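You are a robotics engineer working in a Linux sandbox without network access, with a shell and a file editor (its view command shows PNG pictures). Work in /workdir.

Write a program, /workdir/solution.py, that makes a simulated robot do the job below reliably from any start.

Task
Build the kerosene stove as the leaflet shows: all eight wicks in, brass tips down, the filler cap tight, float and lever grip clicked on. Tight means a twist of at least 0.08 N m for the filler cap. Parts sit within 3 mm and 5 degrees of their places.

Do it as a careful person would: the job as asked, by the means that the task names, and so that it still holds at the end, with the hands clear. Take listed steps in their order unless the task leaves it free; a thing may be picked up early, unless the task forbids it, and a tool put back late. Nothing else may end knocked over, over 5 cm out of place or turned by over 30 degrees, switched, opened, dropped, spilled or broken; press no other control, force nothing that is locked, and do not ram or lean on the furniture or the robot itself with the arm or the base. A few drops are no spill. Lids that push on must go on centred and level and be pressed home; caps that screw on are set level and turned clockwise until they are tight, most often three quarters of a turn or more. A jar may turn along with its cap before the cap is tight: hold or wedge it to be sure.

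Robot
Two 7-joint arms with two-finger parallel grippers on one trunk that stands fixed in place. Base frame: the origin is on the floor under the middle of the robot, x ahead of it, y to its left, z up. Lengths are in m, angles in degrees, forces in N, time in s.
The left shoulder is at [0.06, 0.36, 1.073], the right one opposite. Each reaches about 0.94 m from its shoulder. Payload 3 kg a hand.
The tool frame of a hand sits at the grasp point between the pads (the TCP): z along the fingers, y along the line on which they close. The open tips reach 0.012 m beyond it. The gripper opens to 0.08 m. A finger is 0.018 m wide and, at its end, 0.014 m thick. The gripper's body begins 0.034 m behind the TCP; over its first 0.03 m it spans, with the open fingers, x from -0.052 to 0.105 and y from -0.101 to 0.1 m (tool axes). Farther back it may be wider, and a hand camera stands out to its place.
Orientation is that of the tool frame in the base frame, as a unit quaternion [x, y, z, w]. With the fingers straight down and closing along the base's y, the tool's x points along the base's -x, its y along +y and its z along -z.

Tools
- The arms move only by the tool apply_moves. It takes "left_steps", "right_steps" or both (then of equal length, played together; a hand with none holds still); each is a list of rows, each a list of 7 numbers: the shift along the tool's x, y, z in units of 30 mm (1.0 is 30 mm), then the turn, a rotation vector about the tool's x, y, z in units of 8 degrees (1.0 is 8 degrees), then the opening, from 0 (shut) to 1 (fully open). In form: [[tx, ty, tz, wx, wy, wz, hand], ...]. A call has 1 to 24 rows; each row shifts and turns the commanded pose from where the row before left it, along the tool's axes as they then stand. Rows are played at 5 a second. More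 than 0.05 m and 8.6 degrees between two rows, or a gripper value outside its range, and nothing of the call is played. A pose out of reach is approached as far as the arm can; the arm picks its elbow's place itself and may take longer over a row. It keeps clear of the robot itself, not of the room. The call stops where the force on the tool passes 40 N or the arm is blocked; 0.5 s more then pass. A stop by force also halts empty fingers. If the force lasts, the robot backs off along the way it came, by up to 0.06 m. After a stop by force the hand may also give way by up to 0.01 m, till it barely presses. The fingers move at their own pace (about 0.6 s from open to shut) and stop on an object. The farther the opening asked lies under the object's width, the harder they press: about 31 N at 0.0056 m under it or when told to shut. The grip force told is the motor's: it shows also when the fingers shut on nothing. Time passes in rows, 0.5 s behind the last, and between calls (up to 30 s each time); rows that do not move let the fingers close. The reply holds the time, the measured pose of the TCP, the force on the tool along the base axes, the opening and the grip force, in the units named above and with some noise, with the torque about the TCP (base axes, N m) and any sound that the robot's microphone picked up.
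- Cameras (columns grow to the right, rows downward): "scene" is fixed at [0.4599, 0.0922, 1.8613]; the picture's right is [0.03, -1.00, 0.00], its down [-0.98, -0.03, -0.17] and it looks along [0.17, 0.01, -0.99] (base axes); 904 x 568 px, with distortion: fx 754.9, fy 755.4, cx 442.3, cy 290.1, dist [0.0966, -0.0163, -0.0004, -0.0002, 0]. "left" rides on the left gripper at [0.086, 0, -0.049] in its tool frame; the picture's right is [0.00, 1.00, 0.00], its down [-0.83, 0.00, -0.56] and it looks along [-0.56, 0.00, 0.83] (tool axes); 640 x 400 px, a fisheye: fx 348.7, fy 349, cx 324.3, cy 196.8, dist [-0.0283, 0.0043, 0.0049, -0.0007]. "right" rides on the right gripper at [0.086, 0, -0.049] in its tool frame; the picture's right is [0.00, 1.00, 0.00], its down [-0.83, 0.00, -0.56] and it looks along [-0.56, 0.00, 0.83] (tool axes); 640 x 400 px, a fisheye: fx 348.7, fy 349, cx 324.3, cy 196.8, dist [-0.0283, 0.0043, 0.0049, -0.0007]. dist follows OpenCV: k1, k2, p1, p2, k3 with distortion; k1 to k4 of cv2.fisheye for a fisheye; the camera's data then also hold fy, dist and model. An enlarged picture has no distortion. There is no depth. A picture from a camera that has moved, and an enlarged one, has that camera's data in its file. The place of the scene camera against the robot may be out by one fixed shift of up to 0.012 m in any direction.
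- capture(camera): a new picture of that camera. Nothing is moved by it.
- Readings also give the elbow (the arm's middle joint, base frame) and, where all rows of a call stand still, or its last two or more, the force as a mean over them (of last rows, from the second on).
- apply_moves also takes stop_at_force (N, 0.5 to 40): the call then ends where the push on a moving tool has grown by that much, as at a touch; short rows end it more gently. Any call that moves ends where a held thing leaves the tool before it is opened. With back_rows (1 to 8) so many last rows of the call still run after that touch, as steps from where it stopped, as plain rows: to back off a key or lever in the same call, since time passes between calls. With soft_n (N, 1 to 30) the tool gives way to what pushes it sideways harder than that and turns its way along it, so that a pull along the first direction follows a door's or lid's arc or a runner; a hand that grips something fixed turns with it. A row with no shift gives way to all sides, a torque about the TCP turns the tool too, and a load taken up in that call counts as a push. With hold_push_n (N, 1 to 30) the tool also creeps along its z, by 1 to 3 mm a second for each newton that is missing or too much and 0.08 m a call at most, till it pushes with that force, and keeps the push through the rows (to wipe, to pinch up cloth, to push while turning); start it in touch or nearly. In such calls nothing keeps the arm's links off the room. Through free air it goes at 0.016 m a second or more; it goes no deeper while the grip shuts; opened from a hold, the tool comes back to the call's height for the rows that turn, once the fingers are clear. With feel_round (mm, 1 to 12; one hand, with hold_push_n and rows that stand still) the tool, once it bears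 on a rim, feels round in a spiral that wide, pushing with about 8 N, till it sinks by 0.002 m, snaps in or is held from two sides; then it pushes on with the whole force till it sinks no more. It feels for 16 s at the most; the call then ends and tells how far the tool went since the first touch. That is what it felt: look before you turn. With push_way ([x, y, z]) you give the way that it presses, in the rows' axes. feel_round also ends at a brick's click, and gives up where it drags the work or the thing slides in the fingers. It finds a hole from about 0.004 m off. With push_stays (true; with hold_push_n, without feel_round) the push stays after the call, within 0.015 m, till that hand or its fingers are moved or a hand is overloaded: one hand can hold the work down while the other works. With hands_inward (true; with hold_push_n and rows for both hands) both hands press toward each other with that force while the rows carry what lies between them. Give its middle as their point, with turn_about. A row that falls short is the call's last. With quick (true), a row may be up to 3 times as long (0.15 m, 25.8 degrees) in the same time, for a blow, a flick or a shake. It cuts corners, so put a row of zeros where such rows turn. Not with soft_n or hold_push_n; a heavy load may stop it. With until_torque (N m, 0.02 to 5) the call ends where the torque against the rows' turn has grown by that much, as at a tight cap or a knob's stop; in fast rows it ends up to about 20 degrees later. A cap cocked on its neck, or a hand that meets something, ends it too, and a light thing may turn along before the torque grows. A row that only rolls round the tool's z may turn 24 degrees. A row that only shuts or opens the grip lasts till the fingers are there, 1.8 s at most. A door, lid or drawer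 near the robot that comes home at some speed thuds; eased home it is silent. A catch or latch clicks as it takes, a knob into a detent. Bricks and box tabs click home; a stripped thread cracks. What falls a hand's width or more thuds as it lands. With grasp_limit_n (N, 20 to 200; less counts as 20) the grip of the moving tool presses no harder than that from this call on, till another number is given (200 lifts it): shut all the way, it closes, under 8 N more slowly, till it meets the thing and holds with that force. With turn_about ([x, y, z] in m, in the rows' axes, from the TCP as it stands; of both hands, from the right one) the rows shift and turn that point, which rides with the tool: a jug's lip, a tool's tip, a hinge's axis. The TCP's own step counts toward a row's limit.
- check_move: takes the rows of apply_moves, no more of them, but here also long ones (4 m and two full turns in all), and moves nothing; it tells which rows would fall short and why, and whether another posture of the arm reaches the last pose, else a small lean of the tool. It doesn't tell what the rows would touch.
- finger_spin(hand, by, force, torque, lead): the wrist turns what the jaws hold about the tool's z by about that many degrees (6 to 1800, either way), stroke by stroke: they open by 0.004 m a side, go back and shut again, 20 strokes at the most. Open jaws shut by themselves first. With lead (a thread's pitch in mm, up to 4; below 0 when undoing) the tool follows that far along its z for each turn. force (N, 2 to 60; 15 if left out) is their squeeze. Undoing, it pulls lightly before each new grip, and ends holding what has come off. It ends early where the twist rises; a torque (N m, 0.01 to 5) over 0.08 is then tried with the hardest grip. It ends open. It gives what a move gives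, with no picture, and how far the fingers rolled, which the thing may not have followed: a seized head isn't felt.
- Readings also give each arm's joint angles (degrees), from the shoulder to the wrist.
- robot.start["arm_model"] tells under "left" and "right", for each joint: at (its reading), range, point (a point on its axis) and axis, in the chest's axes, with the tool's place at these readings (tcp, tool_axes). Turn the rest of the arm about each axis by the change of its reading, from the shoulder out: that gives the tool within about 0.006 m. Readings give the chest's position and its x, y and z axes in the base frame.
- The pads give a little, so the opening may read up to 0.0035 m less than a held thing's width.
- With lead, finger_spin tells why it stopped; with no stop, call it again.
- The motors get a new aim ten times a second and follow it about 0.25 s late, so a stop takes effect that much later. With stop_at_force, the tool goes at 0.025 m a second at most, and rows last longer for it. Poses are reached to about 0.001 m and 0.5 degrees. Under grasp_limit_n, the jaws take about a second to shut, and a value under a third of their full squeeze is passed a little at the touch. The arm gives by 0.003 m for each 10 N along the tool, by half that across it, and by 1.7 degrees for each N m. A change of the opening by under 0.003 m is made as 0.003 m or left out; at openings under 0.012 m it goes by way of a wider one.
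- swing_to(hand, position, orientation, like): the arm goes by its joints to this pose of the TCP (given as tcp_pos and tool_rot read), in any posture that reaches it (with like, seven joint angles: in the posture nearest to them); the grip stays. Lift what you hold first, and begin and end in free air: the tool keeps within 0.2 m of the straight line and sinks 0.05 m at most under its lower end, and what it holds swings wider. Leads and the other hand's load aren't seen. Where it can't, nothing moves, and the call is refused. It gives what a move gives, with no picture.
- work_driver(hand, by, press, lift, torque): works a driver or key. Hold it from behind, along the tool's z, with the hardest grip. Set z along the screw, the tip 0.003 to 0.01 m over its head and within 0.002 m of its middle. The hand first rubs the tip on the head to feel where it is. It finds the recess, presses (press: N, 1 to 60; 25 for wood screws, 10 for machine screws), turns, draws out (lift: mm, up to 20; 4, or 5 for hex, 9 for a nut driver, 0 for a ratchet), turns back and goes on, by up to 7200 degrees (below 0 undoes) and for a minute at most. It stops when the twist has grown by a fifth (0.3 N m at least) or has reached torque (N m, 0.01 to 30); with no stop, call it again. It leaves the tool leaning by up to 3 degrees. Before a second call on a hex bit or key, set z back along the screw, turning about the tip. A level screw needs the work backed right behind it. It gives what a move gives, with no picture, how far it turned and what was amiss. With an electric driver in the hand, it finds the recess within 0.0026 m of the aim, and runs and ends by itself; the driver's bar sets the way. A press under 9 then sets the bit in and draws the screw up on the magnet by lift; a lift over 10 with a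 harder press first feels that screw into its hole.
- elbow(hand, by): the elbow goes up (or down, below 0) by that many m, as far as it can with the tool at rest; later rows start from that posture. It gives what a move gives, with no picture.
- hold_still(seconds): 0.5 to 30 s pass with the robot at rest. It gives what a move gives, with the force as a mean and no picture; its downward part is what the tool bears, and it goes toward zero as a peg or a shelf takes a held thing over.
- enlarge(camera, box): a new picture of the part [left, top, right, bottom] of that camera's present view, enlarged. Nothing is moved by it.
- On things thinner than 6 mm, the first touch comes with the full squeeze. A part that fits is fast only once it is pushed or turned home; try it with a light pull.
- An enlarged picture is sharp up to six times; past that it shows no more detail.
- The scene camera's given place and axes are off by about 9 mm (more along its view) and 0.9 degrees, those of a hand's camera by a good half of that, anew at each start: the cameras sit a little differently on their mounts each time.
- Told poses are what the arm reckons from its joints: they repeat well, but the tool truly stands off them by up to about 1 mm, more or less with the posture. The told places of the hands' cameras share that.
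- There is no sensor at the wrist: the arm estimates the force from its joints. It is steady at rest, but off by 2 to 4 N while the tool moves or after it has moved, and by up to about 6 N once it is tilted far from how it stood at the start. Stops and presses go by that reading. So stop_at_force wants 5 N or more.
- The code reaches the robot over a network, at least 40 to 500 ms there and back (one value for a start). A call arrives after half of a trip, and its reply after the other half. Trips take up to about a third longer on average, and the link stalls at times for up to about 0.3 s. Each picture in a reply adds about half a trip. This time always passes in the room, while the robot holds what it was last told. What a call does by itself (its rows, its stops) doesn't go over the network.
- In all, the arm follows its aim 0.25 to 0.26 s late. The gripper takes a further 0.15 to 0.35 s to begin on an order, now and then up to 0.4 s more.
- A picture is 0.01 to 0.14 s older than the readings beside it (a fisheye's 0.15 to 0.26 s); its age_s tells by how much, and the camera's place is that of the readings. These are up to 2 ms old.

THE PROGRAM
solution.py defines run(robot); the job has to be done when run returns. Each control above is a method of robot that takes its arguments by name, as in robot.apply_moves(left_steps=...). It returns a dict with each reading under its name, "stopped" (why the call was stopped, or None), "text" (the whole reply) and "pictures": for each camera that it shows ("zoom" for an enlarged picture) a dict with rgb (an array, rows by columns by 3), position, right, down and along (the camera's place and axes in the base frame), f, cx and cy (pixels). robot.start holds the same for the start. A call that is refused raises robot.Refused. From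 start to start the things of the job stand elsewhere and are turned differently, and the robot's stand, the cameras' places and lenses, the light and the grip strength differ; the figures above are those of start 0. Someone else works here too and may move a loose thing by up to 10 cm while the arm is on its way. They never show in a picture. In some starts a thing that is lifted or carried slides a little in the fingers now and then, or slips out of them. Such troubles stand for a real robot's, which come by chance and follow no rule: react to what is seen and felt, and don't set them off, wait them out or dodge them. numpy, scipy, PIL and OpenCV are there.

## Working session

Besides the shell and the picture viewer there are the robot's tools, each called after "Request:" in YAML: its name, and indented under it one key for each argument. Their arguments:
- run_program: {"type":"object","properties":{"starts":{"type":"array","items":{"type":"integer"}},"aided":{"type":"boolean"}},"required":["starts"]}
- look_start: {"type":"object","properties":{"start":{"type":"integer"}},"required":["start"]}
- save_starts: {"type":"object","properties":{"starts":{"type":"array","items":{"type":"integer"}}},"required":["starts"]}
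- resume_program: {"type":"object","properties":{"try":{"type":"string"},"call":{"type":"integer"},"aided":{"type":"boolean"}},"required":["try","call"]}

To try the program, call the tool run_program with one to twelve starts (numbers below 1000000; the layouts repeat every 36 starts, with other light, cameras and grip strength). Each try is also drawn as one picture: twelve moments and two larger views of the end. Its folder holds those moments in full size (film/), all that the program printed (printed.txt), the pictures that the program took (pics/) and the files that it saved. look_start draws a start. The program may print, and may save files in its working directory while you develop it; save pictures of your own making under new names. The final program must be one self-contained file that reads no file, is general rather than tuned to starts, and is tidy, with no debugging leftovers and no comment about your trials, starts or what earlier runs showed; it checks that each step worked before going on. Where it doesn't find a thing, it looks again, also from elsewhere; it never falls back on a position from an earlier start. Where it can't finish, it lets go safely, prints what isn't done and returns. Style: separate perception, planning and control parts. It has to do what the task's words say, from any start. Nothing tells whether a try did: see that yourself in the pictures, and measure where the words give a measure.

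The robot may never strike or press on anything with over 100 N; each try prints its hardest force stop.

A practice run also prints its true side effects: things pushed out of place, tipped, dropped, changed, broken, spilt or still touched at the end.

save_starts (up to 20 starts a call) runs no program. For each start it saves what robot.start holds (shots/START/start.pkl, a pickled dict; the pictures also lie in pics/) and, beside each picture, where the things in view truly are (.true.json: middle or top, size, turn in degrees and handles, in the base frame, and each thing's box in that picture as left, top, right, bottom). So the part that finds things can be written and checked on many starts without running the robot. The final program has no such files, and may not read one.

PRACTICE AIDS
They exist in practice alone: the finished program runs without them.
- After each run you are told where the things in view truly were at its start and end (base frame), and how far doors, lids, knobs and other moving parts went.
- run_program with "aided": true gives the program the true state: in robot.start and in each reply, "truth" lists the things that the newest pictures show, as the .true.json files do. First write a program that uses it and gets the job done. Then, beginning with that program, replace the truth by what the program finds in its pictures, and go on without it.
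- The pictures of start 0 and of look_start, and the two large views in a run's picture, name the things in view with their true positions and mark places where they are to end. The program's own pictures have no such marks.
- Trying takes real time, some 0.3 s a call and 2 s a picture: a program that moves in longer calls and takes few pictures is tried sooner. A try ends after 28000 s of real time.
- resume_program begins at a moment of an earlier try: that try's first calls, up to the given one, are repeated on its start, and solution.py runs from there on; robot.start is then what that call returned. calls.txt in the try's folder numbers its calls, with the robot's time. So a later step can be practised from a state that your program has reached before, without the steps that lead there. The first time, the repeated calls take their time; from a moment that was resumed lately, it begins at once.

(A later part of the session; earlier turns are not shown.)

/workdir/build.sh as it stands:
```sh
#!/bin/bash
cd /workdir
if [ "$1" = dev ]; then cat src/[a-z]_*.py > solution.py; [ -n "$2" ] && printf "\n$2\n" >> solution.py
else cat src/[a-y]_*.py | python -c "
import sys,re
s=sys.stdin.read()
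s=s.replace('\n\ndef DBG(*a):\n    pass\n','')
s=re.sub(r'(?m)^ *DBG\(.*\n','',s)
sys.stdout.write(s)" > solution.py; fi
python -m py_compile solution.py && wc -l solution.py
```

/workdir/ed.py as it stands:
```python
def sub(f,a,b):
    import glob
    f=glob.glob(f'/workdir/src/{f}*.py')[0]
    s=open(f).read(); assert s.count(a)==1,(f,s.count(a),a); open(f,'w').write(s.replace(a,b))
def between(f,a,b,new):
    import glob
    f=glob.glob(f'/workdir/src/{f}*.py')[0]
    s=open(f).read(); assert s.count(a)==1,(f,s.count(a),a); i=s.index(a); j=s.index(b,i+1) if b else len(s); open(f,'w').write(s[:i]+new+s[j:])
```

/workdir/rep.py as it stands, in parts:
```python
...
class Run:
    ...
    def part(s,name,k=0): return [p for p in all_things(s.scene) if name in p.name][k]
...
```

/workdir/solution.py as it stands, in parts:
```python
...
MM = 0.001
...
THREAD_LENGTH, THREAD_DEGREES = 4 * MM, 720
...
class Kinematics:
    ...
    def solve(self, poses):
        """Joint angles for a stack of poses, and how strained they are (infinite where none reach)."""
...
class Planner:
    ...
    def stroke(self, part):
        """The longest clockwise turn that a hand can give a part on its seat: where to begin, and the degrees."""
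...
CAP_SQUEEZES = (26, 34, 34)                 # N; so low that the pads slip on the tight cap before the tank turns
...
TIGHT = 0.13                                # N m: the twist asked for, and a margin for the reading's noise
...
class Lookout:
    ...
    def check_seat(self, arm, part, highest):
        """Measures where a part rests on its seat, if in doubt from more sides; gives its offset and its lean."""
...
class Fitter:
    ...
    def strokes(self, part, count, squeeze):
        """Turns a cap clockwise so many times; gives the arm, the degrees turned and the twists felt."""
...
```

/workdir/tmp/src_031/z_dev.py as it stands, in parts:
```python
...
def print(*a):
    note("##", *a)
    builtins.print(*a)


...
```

```bash
cd /workdir && sed -n '286,300p;327,345p' runs/032_start1037/log.txt | cut -c1-170; python - <<'E'
import glob,re,ast,numpy as np
# compare baselines over all logged dev runs
for f in sorted(glob.glob('/workdir/runs/0(28|32)*/log.txt')+glob.glob('/workdir/runs/028*/log.txt')+glob.glob('/workdir/runs/032*/log.txt')):
    rows=[]
    for l in open(f):
        if l.startswith('STROKES'):
            m=re.match(r'STROKES (\d+) (\[.*?\]) (\S+) (\S+) (\[.*\])',l)
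            rows.append((int(m[1]),float(m[4]),ast.literal_eval(m[5])))
    if not rows: continue
    base=np.median([v for t,_,vs in rows if t<=720 for v in vs])
    print(f.split('/')[-2], 'old',[r for t,r,_ in rows if t>765],'new',[round(np.mean(vs[-2:])-base,2) for t,_,vs in rows if t>765], 'before',[round(np.mean(vs[-2:])-base,2) for t,_,vs in rows if t<=765])
E
```

```text
  288 apply r  n1 t486.6 [0.6056, -0.0797, 0.8529] yaw-180 tilt0 q[-8, 35, 37, 112, -30, 43, 46] F[-0.1, -0.1, -1.6] Tz0.01 w0.036   
  290 apply r  n3 t488.0 [0.6054, -0.08, 0.8759] yaw-180 tilt0 q[-10, 33, 39, 112, -29, 45, 46] F[-0.2, -0.1, -0.8] Tz0.03 w0.036   
  291 apply r  n6 t489.9 [0.6056, -0.0805, 0.8757] yaw-150 tilt-0 q[-14, 35, 44, 112, -33, 46, 18] F[0.2, -0.7, -1.0] Tz0.07 w0.036   
  292 apply r  n4 t491.4 [0.6057, -0.08, 0.8522] yaw-150 tilt-0 q[-13, 38, 42, 112, -36, 44, 20] F[-0.1, 0.0, 0.4] Tz0.18 w0.036   
  293 apply r {'stop_at_force': 12} n1 t492.2 [0.6055, -0.0804, 0.8473] yaw-150 tilt-0 q[-13, 38, 42, 112, -36, 44, 20] F[0.6, -0.4, 0.3] Tz0.06 w0.036   
  294 apply r {'stop_at_force': 12} n3 t493.5 [0.6053, -0.0799, 0.8385] yaw-150 tilt0 q[-12, 39, 41, 111, -37, 44, 21] F[0.9, 0.7, 0.8] Tz0.13 w0.036   
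  295 apply r {'stop_at_force': 12} n3 t494.8 [0.6056, -0.0798, 0.8277] yaw-150 tilt-0 q[-11, 40, 40, 111, -38, 42, 22] F[0.4, 0.3, 2.7] Tz0.03 w0.036   
  296 apply r {'stop_at_force': 12} n3 t496.0 [0.6057, -0.0796, 0.8235] yaw-150 tilt0 q[-11, 41, 40, 111, -38, 43, 22] F[0.9, 0.6, 1.1] Tz0.17 w0.036   
  297 apply r  n1 t496.9 [0.6059, -0.0807, 0.8224] yaw-150 tilt0 q[-11, 41, 40, 111, -38, 42, 22] F[-0.6, -0.4, 0.9] Tz0.09 w0.036   
  298 apply r {'grasp_limit_n': 26} n1 t498.1 [0.6057, -0.0804, 0.8223] yaw-150 tilt0 q[-11, 41, 40, 111, -38, 42, 22] F[-1.5, 1.1, 0.7] Tz0.07 w0.0293   
  299 apply r  n3 t499.4 [0.6057, -0.0804, 0.8222] yaw-162 tilt-0 q[-9, 40, 37, 111, -36, 41, 32] F[0.8, -0.4, 0.6] Tz0.06 w0.0293   
  300 apply r  n3 t500.7 [0.6057, -0.0805, 0.8222] yaw-174 tilt-0 q[-7, 39, 35, 111, -33, 40, 43] F[0.2, 0.0, -0.7] Tz0.13 w0.0293   
  301 apply r  n3 t501.9 [0.6057, -0.0806, 0.8221] yaw174 tilt0 q[-6, 38, 34, 112, -32, 40, 54] F[-0.8, -0.8, 0.0] Tz0.27 w0.0293   
  302 apply r  n3 t503.2 [0.6057, -0.0806, 0.822] yaw162 tilt0 q[-4, 37, 31, 112, -30, 39, 65] F[1.2, 0.5, 0.2] Tz0.08 w0.0293   
  303 apply r  n3 t504.5 [0.6057, -0.0807, 0.822] yaw150 tilt0 q[-1, 36, 29, 112, -27, 38, 75] F[0.6, -0.4, 0.1] Tz0.26 w0.0293   
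  327 apply r  n3 t535.0 [0.6054, -0.0793, 0.8762] yaw150 tilt-0 q[-4, 31, 32, 112, -24, 44, 73] F[0.8, -0.8, -0.5] Tz0.01 w0.036   
  328 apply r  n14 t538.5 [0.4395, -0.4608, 1.0907] yaw-120 tilt-28 q[-15, -30, -10, 148, 26, 61, -97] F[1.2, 0.8, -0.2] Tz0.05 w0.036   
  329 apply r  n1 t540.3 [0.4396, -0.4606, 1.0905] yaw-120 tilt-28 q[-15, -30, -10, 148, 26, 61, -96] F[1.1, 0.0, -0.3] Tz0.18 w0.0798   
  330 apply l  n1 t541.6 [0.4413, 0.4593, 1.0899] yaw120 tilt-28 q[-6, -31, -18, 148, 22, 60, -93] F[-0.8, 0.5, -0.9] Tz-0.02 w0.0362   
  332 apply l  n18 t546.1 [0.6092, -0.0812, 0.8857] yaw30 tilt0 q[32, 40, 9, 89, -8, 52, -106] F[-1.3, 0.4, -1.2] Tz-0.14 w0.0362   
  333 apply l  n5 t547.8 [0.6092, -0.0809, 0.8502] yaw30 tilt0 q[32, 43, 9, 89, -8, 49, -106] F[-0.4, 0.2, 0.1] Tz-0.08 w0.0362   
  334 apply l {'stop_at_force': 12} n3 t549.0 [0.6059, -0.081, 0.8466] yaw30 tilt-0 q[31, 43, 9, 90, -8, 48, -107] F[0.3, 1.6, -1.1] Tz0.01 w0.0362   
  335 apply l {'stop_at_force': 12} n3 t550.3 [0.6068, -0.0807, 0.8358] yaw30 tilt-0 q[31, 44, 9, 89, -8, 48, -106] F[-2.3, -0.4, 1.2] Tz-0.13 w0.0362   
  336 apply l {'stop_at_force': 12} n3 t551.7 [0.6063, -0.0818, 0.828] yaw30 tilt0 q[32, 45, 9, 89, -9, 47, -106] F[-1.4, -0.6, 0.7] Tz-0.21 w0.0362   
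  337 apply l {'stop_at_force': 12} n3 t553.0 [0.6061, -0.0818, 0.8243] yaw30 tilt-0 q[32, 45, 9, 89, -9, 47, -106] F[-0.6, 0.9, 0.7] Tz-0.23 w0.0362   
  338 apply l  n1 t553.9 [0.6067, -0.0802, 0.8234] yaw30 tilt-0 q[31, 45, 9, 90, -8, 46, -106] F[-0.9, 2.3, 0.1] Tz-0.13 w0.0362   
  339 apply l {'grasp_limit_n': 26} n1 t555.1 [0.6067, -0.0801, 0.8235] yaw30 tilt-0 q[31, 45, 9, 90, -8, 46, -106] F[-1.1, 3.4, 0.2] Tz-0.15 w0.029   
  340 apply l  n3 t556.4 [0.6068, -0.0803, 0.8234] yaw19 tilt-0 q[29, 46, 11, 89, -11, 46, -117] F[-1.9, 1.3, -0.6] Tz-0.12 w0.029   
  341 apply l  n3 t557.6 [0.6068, -0.0805, 0.8234] yaw6 tilt0 q[27, 46, 14, 90, -13, 46, -127] F[-1.4, 0.9, 0.5] Tz0.01 w0.029   
  342 apply l  n3 t558.9 [0.6068, -0.0807, 0.8233] yaw-6 tilt0 q[26, 46, 15, 89, -14, 46, -139] F[-1.3, 0.3, 0.7] Tz-0.06 w0.029   
  343 apply l  n3 t560.2 [0.6068, -0.0809, 0.8233] yaw-18 tilt0 q[25, 46, 17, 89, -16, 47, -150] F[-0.2, 1.1, 0.3] Tz-0.07 w0.029   
  344 apply l  n3 t561.4 [0.6067, -0.0811, 0.8233] yaw-30 tilt0 q[23, 47, 20, 89, -19, 47, -160] F[-2.3, 0.9, -0.2] Tz-0.26 w0.029   
  345 apply l {'grasp_limit_n': 200} n1 t562.7 [0.6067, -0.0811, 0.8232] yaw-30 tilt0 q[23, 47, 20, 89, -19, 47, -160] F[-2.0, 1.2, -0.2] Tz-0.22 w0.036   
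  346 apply l  n9 t565.1 [0.6071, -0.0811, 0.8232] yaw30 tilt-0 q[31, 46, 9, 89, -9, 46, -106] F[-0.8, 0.4, 0.6] Tz-0.2 w0.036   
028_start216 old [0.17] new [np.float64(0.17)] before [np.float64(-0.01), np.float64(0.0), np.float64(-0.0), np.float64(-0.02)]
028_start217 old [0.13] new [np.float64(0.12)] before [np.float64(0.01), np.float64(-0.02), np.float64(0.01), np.float64(0.02)]
028_start218 old [0.04, 0.05, 0.07] new [np.float64(0.05), np.float64(0.06), np.float64(0.08)] before [np.float64(-0.02), np.float64(0.01), np.float64(0.0), np.float64(0.01)]
028_start220 old [0.07, 0.12] new [np.float64(0.08), np.float64(0.14)] before [np.float64(0.01), np.float64(-0.0), np.float64(-0.06), np.float64(-0.04)]
028_start221 old [0.04, 0.1] new [np.float64(0.08), np.float64(0.14)] before [np.float64(0.02), np.float64(0.03), np.float64(0.0), np.float64(-0.01)]
028_start222 old [0.18] new [np.float64(0.18)] before [np.float64(0.0), np.float64(0.01), np.float64(0.02), np.float64(-0.01)]
028_start225 old [0.2] new [np.float64(0.2)] before [np.float64(-0.02), np.float64(-0.03), np.float64(-0.02), np.float64(0.07)]
028_start227 old [0.14] new [np.float64(0.12)] before [np.float64(-0.05), np.float64(-0.02), np.float64(0.0), np.float64(-0.0)]
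028_start232 old [0.13] new [np.float64(0.12)] before [np.float64(-0.01), np.float64(-0.01), np.float64(0.03), np.float64(0.01)]
028_start234 old [0.11] new [np.float64(0.12)] before [np.float64(0.02), np.float64(0.02), np.float64(-0.01), np.float64(-0.05)]
028_start242 old [0.21] new [np.float64(0.18)] before [np.float64(-0.04), np.float64(-0.04), np.float64(-0.04), np.float64(0.06)]
028_start249 old [0.17] new [np.float64(0.18)] before [np.float64(-0.02), np.float64(0.02), np.float64(-0.01), np.float64(0.04)]
032_start1016 old [0.2] new [np.float64(0.2)] before [np.float64(-0.01), np.float64(0.0), np.float64(-0.01), np.float64(0.0)]
032_start1019 old [0.19] new [np.float64(0.18)] before [np.float64(-0.03), np.float64(-0.03), np.float64(-0.01), np.float64(0.01)]
032_start1023 old [0.22] new [np.float64(0.22)] before [np.float64(-0.02), np.float64(-0.01), np.float64(0.02), np.float64(0.03)]
032_start1024 old [0.09, 0.18] new [np.float64(0.12), np.float64(0.2)] before [np.float64(-0.02), np.float64(0.0), np.float64(-0.1), np.float64(-0.03)]
032_start1026 old [0.16] new [np.float64(0.16)] before [np.float64(0.0), np.float64(0.03), np.float64(-0.02), np.float64(-0.02)]
032_start1029 old [0.19] new [np.float64(0.17)] before [np.float64(-0.04), np.float64(-0.0), np.float64(0.04), np.float64(0.03)]
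032_start1034 old [0.2] new [np.float64(0.19)] before [np.float64(-0.02), np.float64(-0.01), np.float64(-0.03), np.float64(0.0)]
032_start1037 old [0.07, 0.06, 0.04] new [np.float64(0.17), np.float64(0.16), np.float64(0.14)] before [np.float64(0.22), np.float64(-0.06), np.float64(-0.02), np.float64(0.02)]
032_start1041 old [0.12, 0.18] new [np.float64(0.09), np.float64(0.15)] before [np.float64(-0.07), np.float64(-0.04), np.float64(0.01), np.float64(0.01)]
032_start1042 old [0.13] new [np.float64(0.17)] before [np.float64(0.02), np.float64(-0.0), np.float64(-0.02), np.float64(0.0)]
```

```bash
cd /workdir; grep -n "CAP_SQUEEZES =\|^TIGHT" runs/028_start218/solution.py; grep -E "^STROKES" runs/028_start218/log.txt; grep -n "grasp_limit_n': [0-9][0-9]}" runs/028_start218/log.txt | cut -c1-150 | tail -12
```

```text
1532:TIGHT = 0.08                                # N m
STROKES 180 [-0.24, 0.06, 2.77] 0.88 -0.01 [0.1, 0.08, 0.09]
STROKES 360 [-0.47, 0.12, 1.67] 0.66 0.01 [0.14, 0.12, 0.11]
STROKES 540 [-0.31, 0.03, 0.79] 0.89 -0.01 [0.06, 0.1, 0.1]
STROKES 720 [-0.12, -0.12, 0.12] 1.6 0.0 [0.03, 0.08, 0.14]
STROKES 900 [-0.29, -0.07, -0.07] 0.99 0.04 [0.19, 0.13, 0.17]
STROKES 1080 [-0.38, -0.01, 0.02] 0.75 0.05 [0.18, 0.17, 0.14]
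STROKES 1260 [-0.2, -0.03, -0.07] 0.99 0.07 [0.18, 0.18, 0.18]
474:  482 apply l {'grasp_limit_n': 26} n1 t913.4 [0.6563, -0.0794, 0.8235] yaw30 tilt0 q[18, 55, 25, 75, -26, 55, -101] F[1.0, 0.6, 0.1] Tz0.14 w0.02
482:  490 apply l {'grasp_limit_n': 26} n1 t928.9 [0.6563, -0.0789, 0.8237] yaw30 tilt-0 q[18, 55, 25, 75, -25, 55, -102] F[-2.7, 2.9, 0.0] Tz-0.02 w0
490:  498 apply l {'grasp_limit_n': 26} n1 t942.1 [0.6562, -0.0789, 0.8232] yaw30 tilt-0 q[19, 55, 25, 75, -25, 55, -102] F[-0.7, 0.5, 0.5] Tz0.08 w0.
515:  521 apply l {'grasp_limit_n': 26} n1 t973.4 [0.6557, -0.0793, 0.8234] yaw30 tilt-0 q[19, 55, 25, 75, -25, 55, -102] F[0.6, 3.0, 0.4] Tz0.0 w0.02
523:  529 apply l {'grasp_limit_n': 26} n1 t987.4 [0.6558, -0.0791, 0.8237] yaw30 tilt-0 q[19, 55, 24, 75, -24, 55, -102] F[-0.9, -0.1, 0.1] Tz0.03 w0
531:  537 apply l {'grasp_limit_n': 26} n1 t1001.7 [0.6562, -0.079, 0.8227] yaw30 tilt-0 q[18, 56, 26, 75, -26, 55, -101] F[0.3, 0.5, 0.0] Tz0.12 w0.0
556:  560 apply l {'grasp_limit_n': 26} n1 t1034.3 [0.6563, -0.079, 0.8231] yaw30 tilt-0 q[18, 56, 25, 75, -25, 55, -102] F[0.2, 1.5, 1.0] Tz0.06 w0.0
564:  568 apply l {'grasp_limit_n': 26} n1 t1048.2 [0.6561, -0.0789, 0.823] yaw30 tilt-0 q[18, 56, 25, 75, -25, 55, -101] F[0.7, 1.9, 0.4] Tz0.03 w0.0
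572:  576 apply l {'grasp_limit_n': 26} n1 t1062.1 [0.6558, -0.0789, 0.8231] yaw30 tilt-0 q[17, 56, 27, 75, -27, 55, -101] F[-0.1, 0.2, -0.1] Tz0.05 w
597:  599 apply l {'grasp_limit_n': 26} n1 t1093.2 [0.6567, -0.0787, 0.823] yaw30 tilt0 q[18, 56, 26, 75, -27, 55, -101] F[0.2, 1.5, 0.8] Tz0.06 w0.02
605:  607 apply l {'grasp_limit_n': 26} n1 t1107.2 [0.6566, -0.0785, 0.824] yaw30 tilt-0 q[18, 56, 26, 75, -26, 55, -101] F[-0.6, 2.0, 0.0] Tz0.06 w0.
613:  615 apply l {'grasp_limit_n': 26} n1 t1121.1 [0.6563, -0.0786, 0.8241] yaw30 tilt-0 q[18, 55, 25, 76, -26, 55, -101] F[0.7, 1.5, 0.4] Tz0.11 w0.
```

```bash
cd /workdir && cp -r src tmp/src_032 && python - <<'E'
from ed import sub
sub('f', '''    def stroke(self, part):
        """The longest clockwise turn that a hand can give a part on its seat: where to begin, and the degrees."""''',
'''    def stroke(self, part, arms):
        """The longest clockwise turn that one of the arms can give a seated part: where to begin, and the degrees."""''')
sub('f', '''            for arm in self.arms:
                joints, strain = arm.kinematics.solve(poses)
                smooth''', '''            for arm in arms:
                joints, strain = arm.kinematics.solve(poses)
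                smooth''')
sub('y', '''    def strokes(self, part, count, squeeze):
        """Turns a cap clockwise so many times; gives the arm, the degrees turned and the twists felt."""
        option, arc = self.planner.stroke(part)''', '''    def strokes(self, part, arms, count, squeeze):
        """Turns a cap clockwise so many times; gives the arm, the degrees turned and the twists felt."""
        option, arc = self.planner.stroke(part, arms)''')
sub('y', '''        """Screws a cap down its thread and on, till the pads slip on it; harder if the twist is then still low."""
        turned, twists, squeezes = 0, [], list(CAP_SQUEEZES)
        while turned < 2.5 * THREAD_DEGREES:
            arm, degrees, felt = self.strokes(part, 3, squeezes[0])
            turned, twists = turned + degrees, twists + felt
            offset, leaning = self.lookout.check_seat(arm, part, THREAD_LENGTH + 6 * MM)
            risen = np.mean(felt[-10:]) - np.mean(twists[:30])
''', '''        """Screws a cap down its thread and on, till the pads slip on it; harder if the twist is then still low.

        One arm does it all, as the twist is measured against what that arm read while the cap ran free."""
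        turned, running_free, squeezes, arms = 0, [], list(CAP_SQUEEZES), self.mover.arms
        while turned < 2.5 * THREAD_DEGREES:
            arm, degrees, felt = self.strokes(part, arms, 3, squeezes[0])
            turned, arms = turned + degrees, [arm]
            if turned <= THREAD_DEGREES:
                running_free += felt
            offset, leaning = self.lookout.check_seat(arm, part, THREAD_LENGTH + 6 * MM)
            risen = np.mean(felt[-10:]) - np.median(running_free)
''')
sub('y', '''                if risen > TIGHT or not squeezes:
                    return
''', '''                if risen > TIGHT or not squeezes:
                    print(f"The {part.name} goes no farther under a twist of {risen:.2f} N m.")
                    return
''')
E
./build.sh && awk 'length>120' solution.py | wc -l; grep -n "DBG\|truth\|open(" solution.py; python -m pyflakes solution.py 2>&1 | head; sed -n 1,60p solution.py
```

```text
2211 solution.py
0
python3.13: No module named pyflakes
"""Builds the eight-wick kerosene stove with two arms, by the hand cameras and by touch.

The file has five parts: geometry, the shapes of the things, perception, planning and control.
Lengths are in metres unless a name or a note says millimetres. A pose is a 4 x 4 matrix; the
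pose of a part has its origin in the middle of the part's foot and its z along the part's axis.
"""
from collections import namedtuple
from contextlib import suppress
from dataclasses import dataclass

import cv2
import numpy as np
from scipy.optimize import least_squares
from scipy.spatial import KDTree
from scipy.spatial.transform import Rotation

MM = 0.001
UP = np.array([0.0, 0.0, 1.0])
HANDS = ("left", "right")
SLACK = 0.6 * MM        # a point on a solid's face is not hidden by so little of it


# ======================================================================================
# Geometry
# ======================================================================================

def unit(v):
    return v / np.maximum(np.linalg.norm(v, axis=-1, keepdims=True), 1e-12)


def frame(rotation=np.eye(3), position=(0, 0, 0)):
    """A pose, or a stack of poses, from rotations and positions."""
    rotation, position = np.asarray(rotation, float), np.asarray(position, float)
    pose = np.zeros(np.broadcast_shapes(rotation.shape[:-2], position.shape[:-1]) + (4, 4))
    pose[..., :3, :3], pose[..., :3, 3], pose[..., 3, 3] = rotation, position, 1
    return pose


def shift(x=0.0, y=0.0, z=0.0):
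    return frame(position=np.stack(np.broadcast_arrays(x, y, z), -1))


def turn(axis, degrees):
    """The turn, or a stack of turns, about the axis "x", "y" or "z"."""
    vectors = np.radians(np.asarray(degrees, float))[..., None] * np.eye(3)["xyz".index(axis)]
    return frame(Rotation.from_rotvec(vectors.reshape(-1, 3)).as_matrix().reshape(vectors.shape + (3,)))


def twist(six):
    """The pose for a shift and a rotation vector."""
    six = np.asarray(six, float)
    return frame(Rotation.from_rotvec(six[..., 3:]).as_matrix(), six[..., :3])


def untwist(pose):
    return np.concatenate([pose[..., :3, 3], Rotation.from_matrix(pose[..., :3, :3]).as_rotvec()], -1)


def inverse(pose):
    return np.linalg.inv(pose)
```

```bash
cd /workdir && cat src/d_scene.py
```

```text
def slides(span, step, rise=(0,)):
    """Level shifts in a square grid (mm), at each of the rises."""
    way = np.arange(-span, span + step / 2, step)
    return shift(*np.array(grid(way, way, rise)) * MM)


def about(point, moves):
    """Moves about a point, as moves in the base frame."""
    return frame(position=point) @ moves @ frame(position=-point)


def green_rings(view):
    """Where the middle of the tank would be for each of the largest green patches in a view."""
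    redness = view.tinted((1, 1, 1))[..., 1] * GRAIN
    green = cv2.morphologyEx(np.uint8(redness < -0.12), cv2.MORPH_CLOSE, np.ones((7, 7)))
    outlines, middles = cv2.findContours(green, cv2.RETR_EXTERNAL, cv2.CHAIN_APPROX_NONE)[0], []
    for hull in sorted(map(cv2.convexHull, outlines), key=cv2.contourArea)[:-4:-1]:
        rays = view.rays(hull[:, 0].astype(float))
        span = max(angle_between(rays[:, None], rays).max(), 1)
        distance = TANK.solids[0].radius / np.sin(np.radians(span / 2))
        middles.append(view.eye + distance * view.rays(np.array(cv2.minAreaRect(hull)[0])))
    return middles


def find_tank(view):
    """The tank's pose in a view that it mostly fills, or None."""
    for middle in green_rings(view)[:1]:
        pose = fit_tank(view, frame(position=middle - 30 * MM * UP))
        if score([view], TANK, pose) > 0.3:
            return pose
    return None


def fit_tank(view, pose):
    """The tank's pose in one view from a rough one, whichever way it is turned."""
    way = unit(carry(pose, TANK.middle) - view.eye)
    for span, step, depths in ((33, 3, np.arange(-45, 46, 9)), (5, 1, (-8, -4, 0, 4, 8))):
        moves = frame(position=np.outer(depths, way) * MM)[:, None] @ slides(span, step)
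        pose = best_move([view], TANK, pose, moves.reshape(-1, 4, 4), (0.8 + 0.4 * step) * MM)
    pose = refine([view], TANK, pose, (9, 9, 9, 1, 1, 0), (3, 2))
    pose = best_move([view], TANK, pose, about(pose[:3, 3], turn("z", np.arange(0, 360, 1.5))), 0.8 * MM)
    return refine([view], TANK, pose, (9, 9, 9, 2, 2, 2), (2, 1.5, 1, 1, 0.7))


def find_tcp(view):
    """Where a view of the open fingers has the point between their pads, in the camera's frame; or None."""
    view.hidden_by = []
    pose = best_move([view], PADS, view.tool, slides(12, 1.2, np.arange(-12, 12.1, 1.2)), 0.7 * MM)
    pose = refine([view], PADS, pose, (3, 3, 3, 0.7, 0.7, 0.7), (1.5, 1, 0.7, 0.5))
    return carry(inverse(view.pose), pose[:3, 3]) if score([view], PADS, pose) > 0.5 else None


def calibrate(lens, views, sightings, tcp):
    """How a camera really sits on its mount, the tank's pose, and how far the views are still at odds.

    `sightings` are the tank's pose as each view has it, `tcp` is what find_tcp gave."""
    marks = np.array([[*polar(0.06, a), 0.075] for a in range(0, 360, 90)])
    seen = [carry(inverse(v.pose) @ pose, marks) for v, pose in zip(views, sightings)]

    def tank_pose(numbers):
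        return shift(*numbers[6:9]) @ turn("z", numbers[9])

    def misses(numbers):
        mount = twist(numbers[:6])
        off = [carry(v.told @ mount, s) - carry(tank_pose(numbers), marks) for v, s in zip(views, seen)]
        pads = np.zeros(3) if tcp is None else 4 * carry(lens @ mount, tcp)
        return np.concatenate([np.ravel(off) / MM, pads / MM, numbers[:3] / (8 * MM), numbers[3:6] / 0.015])

    fit = least_squares(misses, [0, 0, 0, 0, 0, 0, *sightings[0][:3, 3], heading(sightings[0])], x_scale="jac")
    return twist(fit.x[:6]), tank_pose(fit.x), np.abs(fit.fun[:-9]).max() * MM


def level_plane(centre, height, cell, behind):
    """A grid of points over the table, from its front to some way behind the centre."""
    xs, ys = np.arange(-0.29, behind, cell), np.arange(-0.6, 0.6, cell)
    return np.stack(np.broadcast_arrays(xs[:, None], ys, height), -1) + centre


def peaks(values, count, apart):
    """The places of the highest peaks of a map."""
    tops = np.argwhere(values == cv2.dilate(values, np.ones((2 * apart + 1, 2 * apart + 1))))
    return [tuple(top) for top in tops[np.argsort(-values[tuple(tops.T)])[:count]]]


def outline_places(views, shape, yaws, centre, count):
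    """The upright poses, turned by one of the yaws, at which a shape's outline from above shows best."""
    cell = 2 * MM
    points, tangents = shape.edges(50 * UP, cell)
    height = np.median(points[:, 2])
    level = np.abs(points[:, 2] - height) < 3 * MM
    plane = level_plane(centre, height, cell, 0.25)
    field, seen_by = np.zeros((2,) + plane.shape[:2], np.float32), np.zeros(plane.shape[:2], np.float32)
    for view in views:
        seen = view.shows(plane.reshape(-1, 3)).reshape(seen_by.shape)
        if seen.any():
            seen_by += seen
            for layer, way in zip(field, unit(np.array([[1.0, 0, 0], [1, 1, 0]]))):
                layer[seen] += edge_support(view, shape.tint, plane[seen], way, view.blur(plane[seen], 0.8 * cell))
    field /= np.maximum(seen_by, 1)
    half = int(np.linalg.norm(points[level, :2], axis=1).max() / cell) + 1
    best, best_yaw = np.full(seen_by.shape, -np.inf), np.zeros(seen_by.shape)
    for yaw in yaws:
        cells = np.round(carry(turn("z", yaw), points[level])[:, :2] / cell).astype(int) + half
        twice = 2 * (np.arctan2(tangents[level, 1], tangents[level, 0]) + np.radians(yaw))
        kernels = np.zeros((2, 2 * half + 1, 2 * half + 1), np.float32)
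        np.add.at(kernels, (slice(None), *cells.T), [np.cos(twice), np.sin(twice)])
        match = sum(cv2.filter2D(f, -1, k, borderType=cv2.BORDER_CONSTANT) for f, k in zip(field, kernels))
        best, best_yaw = np.maximum(best, match), np.where(match > best, yaw, best_yaw)
    return [shift(*plane[top][:2], centre[2]) @ turn("z", best_yaw[top]) for top in peaks(best, count, 5)]


def spot_places(views, cues, centre, others, count):
    """The points at which a small spot stands out best in all the cues, where the views see past the others."""
    plane = level_plane(centre, 0.01, 2.5 * MM, 0.13)
    total, seen_by = np.zeros(plane.shape[:2] + (len(cues),), np.float32), np.zeros(plane.shape[:2], np.float32)
    ends = np.int32(np.round(polar(9, np.arange(0, 180, 15)))).T
    bars = [cv2.line(np.zeros((19, 19), np.uint8), (9 - x, 9 - y), (9 + x, 9 + y), 1) for x, y in ends.tolist()]
    for view in views:
        seen = view.shows(plane.reshape(-1, 3), others).reshape(seen_by.shape)
        seen = cv2.erode(np.uint8(seen), np.ones((3, 3))) > 0
        seen_by += seen
        colours = view.colours(view.project(plane))
        for k, cue in enumerate(cues):
            values = colours @ np.float32(cue)
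            lows = [np.where(seen, cv2.erode(np.where(seen, values, 9), bar), -9) for bar in bars]
            around = np.max([cv2.dilate(low, bar) for low, bar in zip(lows, bars)], 0)
            total[..., k] += cv2.GaussianBlur(np.where(seen, values - around, 0) ** 2, (0, 0), 2)
    spots = np.prod(total / (cv2.GaussianBlur(seen_by, (0, 0), 2)[..., None] + 0.5), 2)
    return [plane[top] for top in peaks(spots, count, 6)]


def wick_poses(views, point, floor, count):
    """The likeliest poses of a wick with its tip on the floor near a point, by its white streak in the views."""
    x, y, tilt, yaw = grid(*[(-4 * MM, 0, 4 * MM)] * 2, np.arange(18, 97, 3), np.arange(0, 360, 2))
    tips, axes = np.stack([x, y, 0 * x], 1) + [*point[:2], floor + WICK.radius], direction(tilt, yaw)
    streaks = np.zeros(len(axes))
    for view in views:
        aside = 6.5 * MM * unit(np.cross(tips - view.eye, axes))
        for length in np.linspace(0.01, 0.085, 12):
            pixels = view.project(tips + length * axes + np.multiply.outer((-1, 0, 1), aside))
            left, middle, right = view.colours(pixels) @ np.float32(WHITE)
            streaks += np.clip(middle - np.maximum(left, right), 0, 0.15) * view.frames(pixels[1])
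    best = np.argsort(-streaks)[:2000]
    return [with_axis(tips[k] - 4 * MM * axes[k], axes[k]) for k in best[spread(axes[best], 0.1, count)]]


ANY_AXES = [direction(tilt, yaw)
            for tilt, count in ((0, 1), (20, 8), (40, 14), (65, 14), (93, 22), (120, 10), (150, 8), (180, 1))
            for yaw in np.arange(count) * 360 / count]


def any_poses(views, shape, point, floor, others, count):
    """The likeliest poses of a small thing that lies any way up near a point, on or just under the floor's height."""
    moves, skin, found = slides(10.5, 1.5, (-10.5, -7, -3.5, 0)), shape.skin(), []
    for axis in ANY_AXES:
        pose = with_axis([*point[:2], floor], axis) @ frame(position=-shape.middle)
        pose = raised(pose, floor - carry(pose, skin)[:, 2].min())
        values = evidence(views, shape, pose, moves, 1.0 * MM, others)
        found.append((values.max(), moves[np.argmax(values)] @ pose))
    return [pose for _, pose in sorted(found, key=lambda entry: -entry[0])[:count]]


class Thing:
    """Something on the table, and where it was last seen."""

    def __init__(self, name, shape, kind=None, seat=None):
        self.name, self.shape, self.kind, self.seat = name, shape, kind, seat
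        self.small = bool(kind and kind.colour)
        self.round = bool(kind and not kind.sides)
        self.pose = self.last_seen = None
        self.delivered = False                  # has been let go over its seat
        self.placed = self.fitted = False       # is thought to be on its seat; that has been made sure of

    @property
    def middle(self):
        return carry(self.pose, self.shape.middle)

    @property
    def mark(self):
        """The point by which it is found: its middle, or a wick's tip."""
        return carry(self.pose, 4 * MM * UP) if self.shape is WICK else self.middle

    @property
    def lying(self):
        return lean(self.pose) > (15 if self.shape is WICK else 60)

    def lose(self):
        """Notes that the thing is not where it was thought to be."""
        if self.pose is not None:
            self.last_seen, self.pose, self.placed = self.middle, None, False


class Scene:
    """What is known of the things on the table."""

    def __init__(self):
        self.tank, self.rack, self.mat = Thing("tank", TANK), Thing("wick block", RACK), Thing("mat", MAT)
        self.parts = [Thing(kind.name, kind.shape, kind, seat) for kind in KINDS for seat in kind.seats]
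        self.unseen = None

    @property
    def floor(self):
        """The height of the mat's top."""
        return self.tank.pose[2, 3]

    def things(self, *left_out):
        return [t for t in (self.tank, self.rack, *self.parts) if t.pose is not None and t not in left_out]

    def stove(self):
        """The tank and the parts that are on their seats."""
        return [self.tank, *[part for part in self.parts if part.placed]]

    def bodies(self, *left_out):
        return [(t.shape, t.pose) for t in self.things(*left_out)]

    def seat(self, part):
        """The pose in which a part belongs."""
        seat = self.tank.pose @ part.seat
        for carrier in self.parts:
            if carrier.name == part.kind.carrier and carrier.fitted:
                seat[:2, 3] = carry(carrier.pose, carrier.shape.height * UP)[:2]
        return seat

    def move_tank(self, pose):
        """Notes a new pose of the tank, which takes along what sits on it."""
        for part in self.parts:
            if part.placed:
                part.pose = pose @ inverse(self.tank.pose) @ part.pose
        self.tank.pose = pose

    def over_seat(self, part):
        """Whether a part is over its seat, or was when it was last seen."""
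        point = part.last_seen if part.pose is None else part.middle
        return point is not None and np.linalg.norm(point[:2] - self.seat(part)[:2, 3]) < 0.02

    def presume_placed(self):
        """Takes the parts that were lost over their seats to be on them, till they have been looked for there."""
        for part in self.parts:
            if part.pose is None and self.over_seat(part):
                part.pose, part.placed = self.seat(part), True

    def ground(self):
        """The mat and the table as pillars, or the height up to which things may stand that are not yet seen."""
        if self.unseen is not None:
            return np.array([[0, 0, 0, 2, 2, 0, 0, self.unseen]])
        return np.vstack([MAT.pillars(self.mat.pose), [0, 0, 0, 2, 2, 0, 0, self.floor - MAT_THICKNESS]])

    def obstacles(self, *left_out):
        """All that stands on the ground as pillars, with the room behind the mat in which the leaflet leans."""
        pillars = [shape.pillars(pose) for shape, pose in self.bodies(*left_out)]
        if self.tank.pose is not None:
            mat = shift(-0.055) @ frame(position=self.tank.pose[:3, 3]) if self.mat.pose is None else self.mat.pose
            pillars.append(LEAFLET_ROOM.pillars(mat))
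        return np.vstack([np.zeros((1, 8)), *pillars])

    def strays(self, distance, *left_out):
        """Pillars over all places that the loose parts would take if they were moved by some distance."""
        return [[*t.middle[:2], 0, 0, 0, 0, t.shape.radius + distance, t.shape.pillars(t.pose)[:, 7].max()]
                for t in self.things(self.tank, self.rack, *left_out)
                if distance and not t.placed and t.shape is not WICK]

    def pillars(self, *left_out):
        return np.vstack([self.ground(), self.obstacles(*left_out)])

    def score(self, views, thing, pose):
        return score(views, thing.shape, pose, self.bodies(thing))

    def fit(self, views, thing, pose):
        """The pose of a thing near a rough one; upright and on the mat where the views come close to that."""
        shape, others, spin = thing.shape, self.bodies(thing), 0 if thing.round else 5
        if thing.kind is None or shape is WICK and lean(pose) < 1:
            pose = best_move(views, shape, pose, slides(3, 1), 0.8 * MM, others)
            return refine(views, shape, pose, (3, 3, 0, 0, 0, spin), (2, 1.5, 1, 1), others)
        if not thing.round:
            turns = about(pose[:3, 3], turn("z", np.arange(0, 360 / thing.kind.sides, 2)))
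            pose = best_move(views, shape, pose, turns, 2 * MM, others)
        tilt, reaches = (15, (2, 1.5, 1.5, 1, 1, 0.7, 0.5)) if thing.small else (5, (5, 4, 3, 2, 2, 1.5, 1, 1))
        anchor = pose @ shift(z=0.7 * shape.height)
        pose = refine(views, shape, pose, (5, 5, 5, tilt, tilt, spin), reaches, others, anchor)
        if lean(pose) < 15:
            upright = shift(*carry(pose, shape.middle)[:2], self.floor) @ turn("z", heading(pose))
            upright = refine(views, shape, upright, (3, 3, 0, 0, 0, spin), (1.5, 1, 0.7), others)
            if self.score(views, thing, upright) > self.score(views, thing, pose) - 0.05:
                return upright
        return pose

    def has_colour(self, views, part, pose):
        """Whether what the views show at a pose is more like this small part in colour than like the others."""
        points = carry(pose, part.shape.solids[0].skin(4 * MM))
        colours = [view.colours(view.project(points[view.shows(points, self.bodies(part))])) for view in views]
        colours = np.vstack([np.zeros((1, 3)), *colours])[:, 1:]
        return part.kind is min((kind for kind in KINDS if kind.colour),
                                key=lambda kind: np.linalg.norm(np.median(colours, 0) - kind.colour))

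    def choose(self, views, thing, poses, least):
        """Gives a thing the fitted pose that the views bear out best, or None if no score reaches `least`."""
        poses = [self.fit(views, thing, pose) for pose in poses]
        scores = [self.score(views, thing, pose) * (not thing.small or self.has_colour(views, thing, pose))
                  for pose in poses]
        thing.lose()
        if max(scores, default=0) >= least:
            thing.pose = poses[np.argmax(scores)]
        DBG(thing, scores, poses)
        return thing.pose is not None

    def find(self, views, thing):
        """Looks for one of the larger things all over the table, or for a wick in its block."""
        centre, shape = self.tank.pose[:3, 3], thing.shape
        if thing is self.mat:
            return self.choose(views, thing, outline_places(views, shape, np.arange(-12, 12.1, 0.5), centre, 1), 0.4)
        if shape is WICK:
            poses = [self.rack.pose @ place(at, 0) for at in RACK_HOLES if self.rack.pose is not None]
        else:
            poses = outline_places(views, shape, np.arange(0, 180, 4) if thing is self.rack else [0], centre, 6)
        poses = [pose for pose in poses if all(np.linalg.norm((pose - t.pose)[:2, 3]) > max(t.shape.radius, 0.015)
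                                               for t in self.things(thing, self.rack))]
        if shape is WICK:
            return any(self.choose(views, thing, [pose], 0.35) for pose in poses)
        return self.choose(views, thing, poses, 0.45)

    def find_tank_again(self, views):
        """Looks for the tank all over the table; False if it isn't seen."""
        poses = []
        for pose in outline_places(views, TANK, [0], self.tank.pose[:3, 3], 3):
            pose = best_move(views, TANK, pose, about(pose[:3, 3], turn("z", np.arange(0, 360, 1.5))), 1 * MM)
            poses.append(refine(views, TANK, pose, (3, 3, 0, 0, 0, 3), (3, 2, 1.5, 1)))
        scores = [score(views, TANK, pose) for pose in poses]
        DBG("tank again", np.array(scores))
        if max(scores) > 0.35:
            self.move_tank(poses[np.argmax(scores)])
        return max(scores) > 0.35

    def spots(self, views, part):
        """The likeliest points for a small part, or for the tip of a wick."""
        spots = spot_places(views, part.kind.cues, self.tank.pose[:3, 3], self.bodies(part), 6)
        taken = [other.mark for other in self.things(part, self.tank, self.rack) if other.kind.cues]
        spots = [spot for spot in spots if all(np.linalg.norm(spot - mark) > 0.017 for mark in taken)]
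        return spots[:2] + ([part.last_seen] if part.small and part.last_seen is not None else []) + spots[2:4]

    def follow(self, views, thing, span):
        """The pose of a thing that has at most slid `span` mm since it was last seen, and its score."""
        shape, others = thing.shape, self.bodies(thing)
        spin = 0 if thing.round and lean(thing.pose) < 10 else 2
        pose = best_move(views, shape, thing.pose, slides(span, 1), 0.8 * MM, others)
        anchor = frame(position=thing.middle)
        pose = refine(views, shape, pose, (2, 2, 0, 0, 0, spin), (1.5, 1, 0.7, 0.5), others, anchor)
        return pose, self.score(views, thing, pose)

    def shows_tank(self, view):
        """Whether a view sees enough of the tank's rim past the hand and the loose parts."""
        rim = carry(self.tank.pose, np.array([[*polar(0.095, angle), 0.052] for angle in range(0, 360, 15)]))
        return view.shows(rim, self.bodies(*self.stove())).mean() > 0.15

    def register(self, view):
        """Shifts a view from afar so that it has the tank where the tank is; False if it doesn't show the tank."""
        others = self.bodies(self.tank)
        pose = best_move([view], TANK, self.tank.pose, slides(6, 1), 1 * MM, others)
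        pose = refine([view], TANK, pose, (2, 2, 2, 0, 0, 0), (2, 1.5, 1, 0.7), others)
        shown = self.score([view], self.tank, pose) > 0.35
        view.pose = frame(position=(self.tank.pose - pose)[:3, 3]) @ view.pose
        return shown

    def likeliest(self, views, part, poses):
        """The first of some poses unless a later one is clearly borne out better, and its score."""
        scores = [self.score(views, part, pose) for pose in poses]
        best = np.argmax(scores - 0.04 * np.arange(len(poses)))
        DBG("  likeliest", np.array(scores))
        return poses[best], scores[best]

    def in_hand(self, views, part, tool):
        """The pose of a part that may have slid or swung between the pads, and its score."""
        shape, others, pads = part.shape, self.bodies(part), tool @ shift(z=PAD_MIDDLE)
        droop = 5 if part.kind.wall else 1
        freedom = np.array([2, 0.3, 2, droop, 4, droop / 2])
        reaches = (3, 2, 1.5, 1, 1, 0.7) if part.kind.wall else (1.5, 1, 1, 0.7, 0.5)
        along, out, swing, sag = grid(np.arange(-8, 8.1, 2), np.arange(-4, 12.1, 2), np.arange(-24, 24.1, 2),
                                      np.arange(-8, 8.1, 2) if part.kind.wall else [0])
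        slips = pads @ shift(along * MM, 0, out * MM) @ turn("y", swing) @ turn("x", sag) @ inverse(pads)
        slipped = best_move(views, shape, part.pose, slips, 1.2 * MM, others)
        return self.likeliest(views, part, [refine(views, shape, pose, share * freedom, reaches, others, pads)
                                            for pose, share in ((part.pose, 0.15), (part.pose, 1), (slipped, 1))])

    def on_seat(self, views, part, highest):
        """The pose of a part that was let go on its seat and may stand up to `highest` over it, and its score."""
        shape, others, seat, moves = part.shape, self.bodies(part), self.seat(part), slides(2, 1)
        poses = raised(seat, np.arange(0, highest, 1.5 * MM))
        values = np.array([evidence(views, shape, pose, moves, 0.6 * MM, others) for pose in poses])
        rises = [0, *{top[0] for top in peaks(values.max(1, keepdims=True), 3, 1)} - {0}]
        poses = [moves[np.argmax(values[rise])] @ poses[rise] for rise in rises]
        freedom = (1.5, 1.5, 1.5, 2, 2, 0 if part.round else 2)
        return self.likeliest(views, part, [refine(views, shape, pose, freedom, (1.5, 1, 1, 0.7), others,
                                                   pose @ shift(z=0.7 * shape.height)) for pose in poses])


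def DBG(*a):
    pass
```

```bash
cd /workdir && cp solution.py tmp/solution_033.py && cp -r src tmp/src_033
```

```text
(no output)
```

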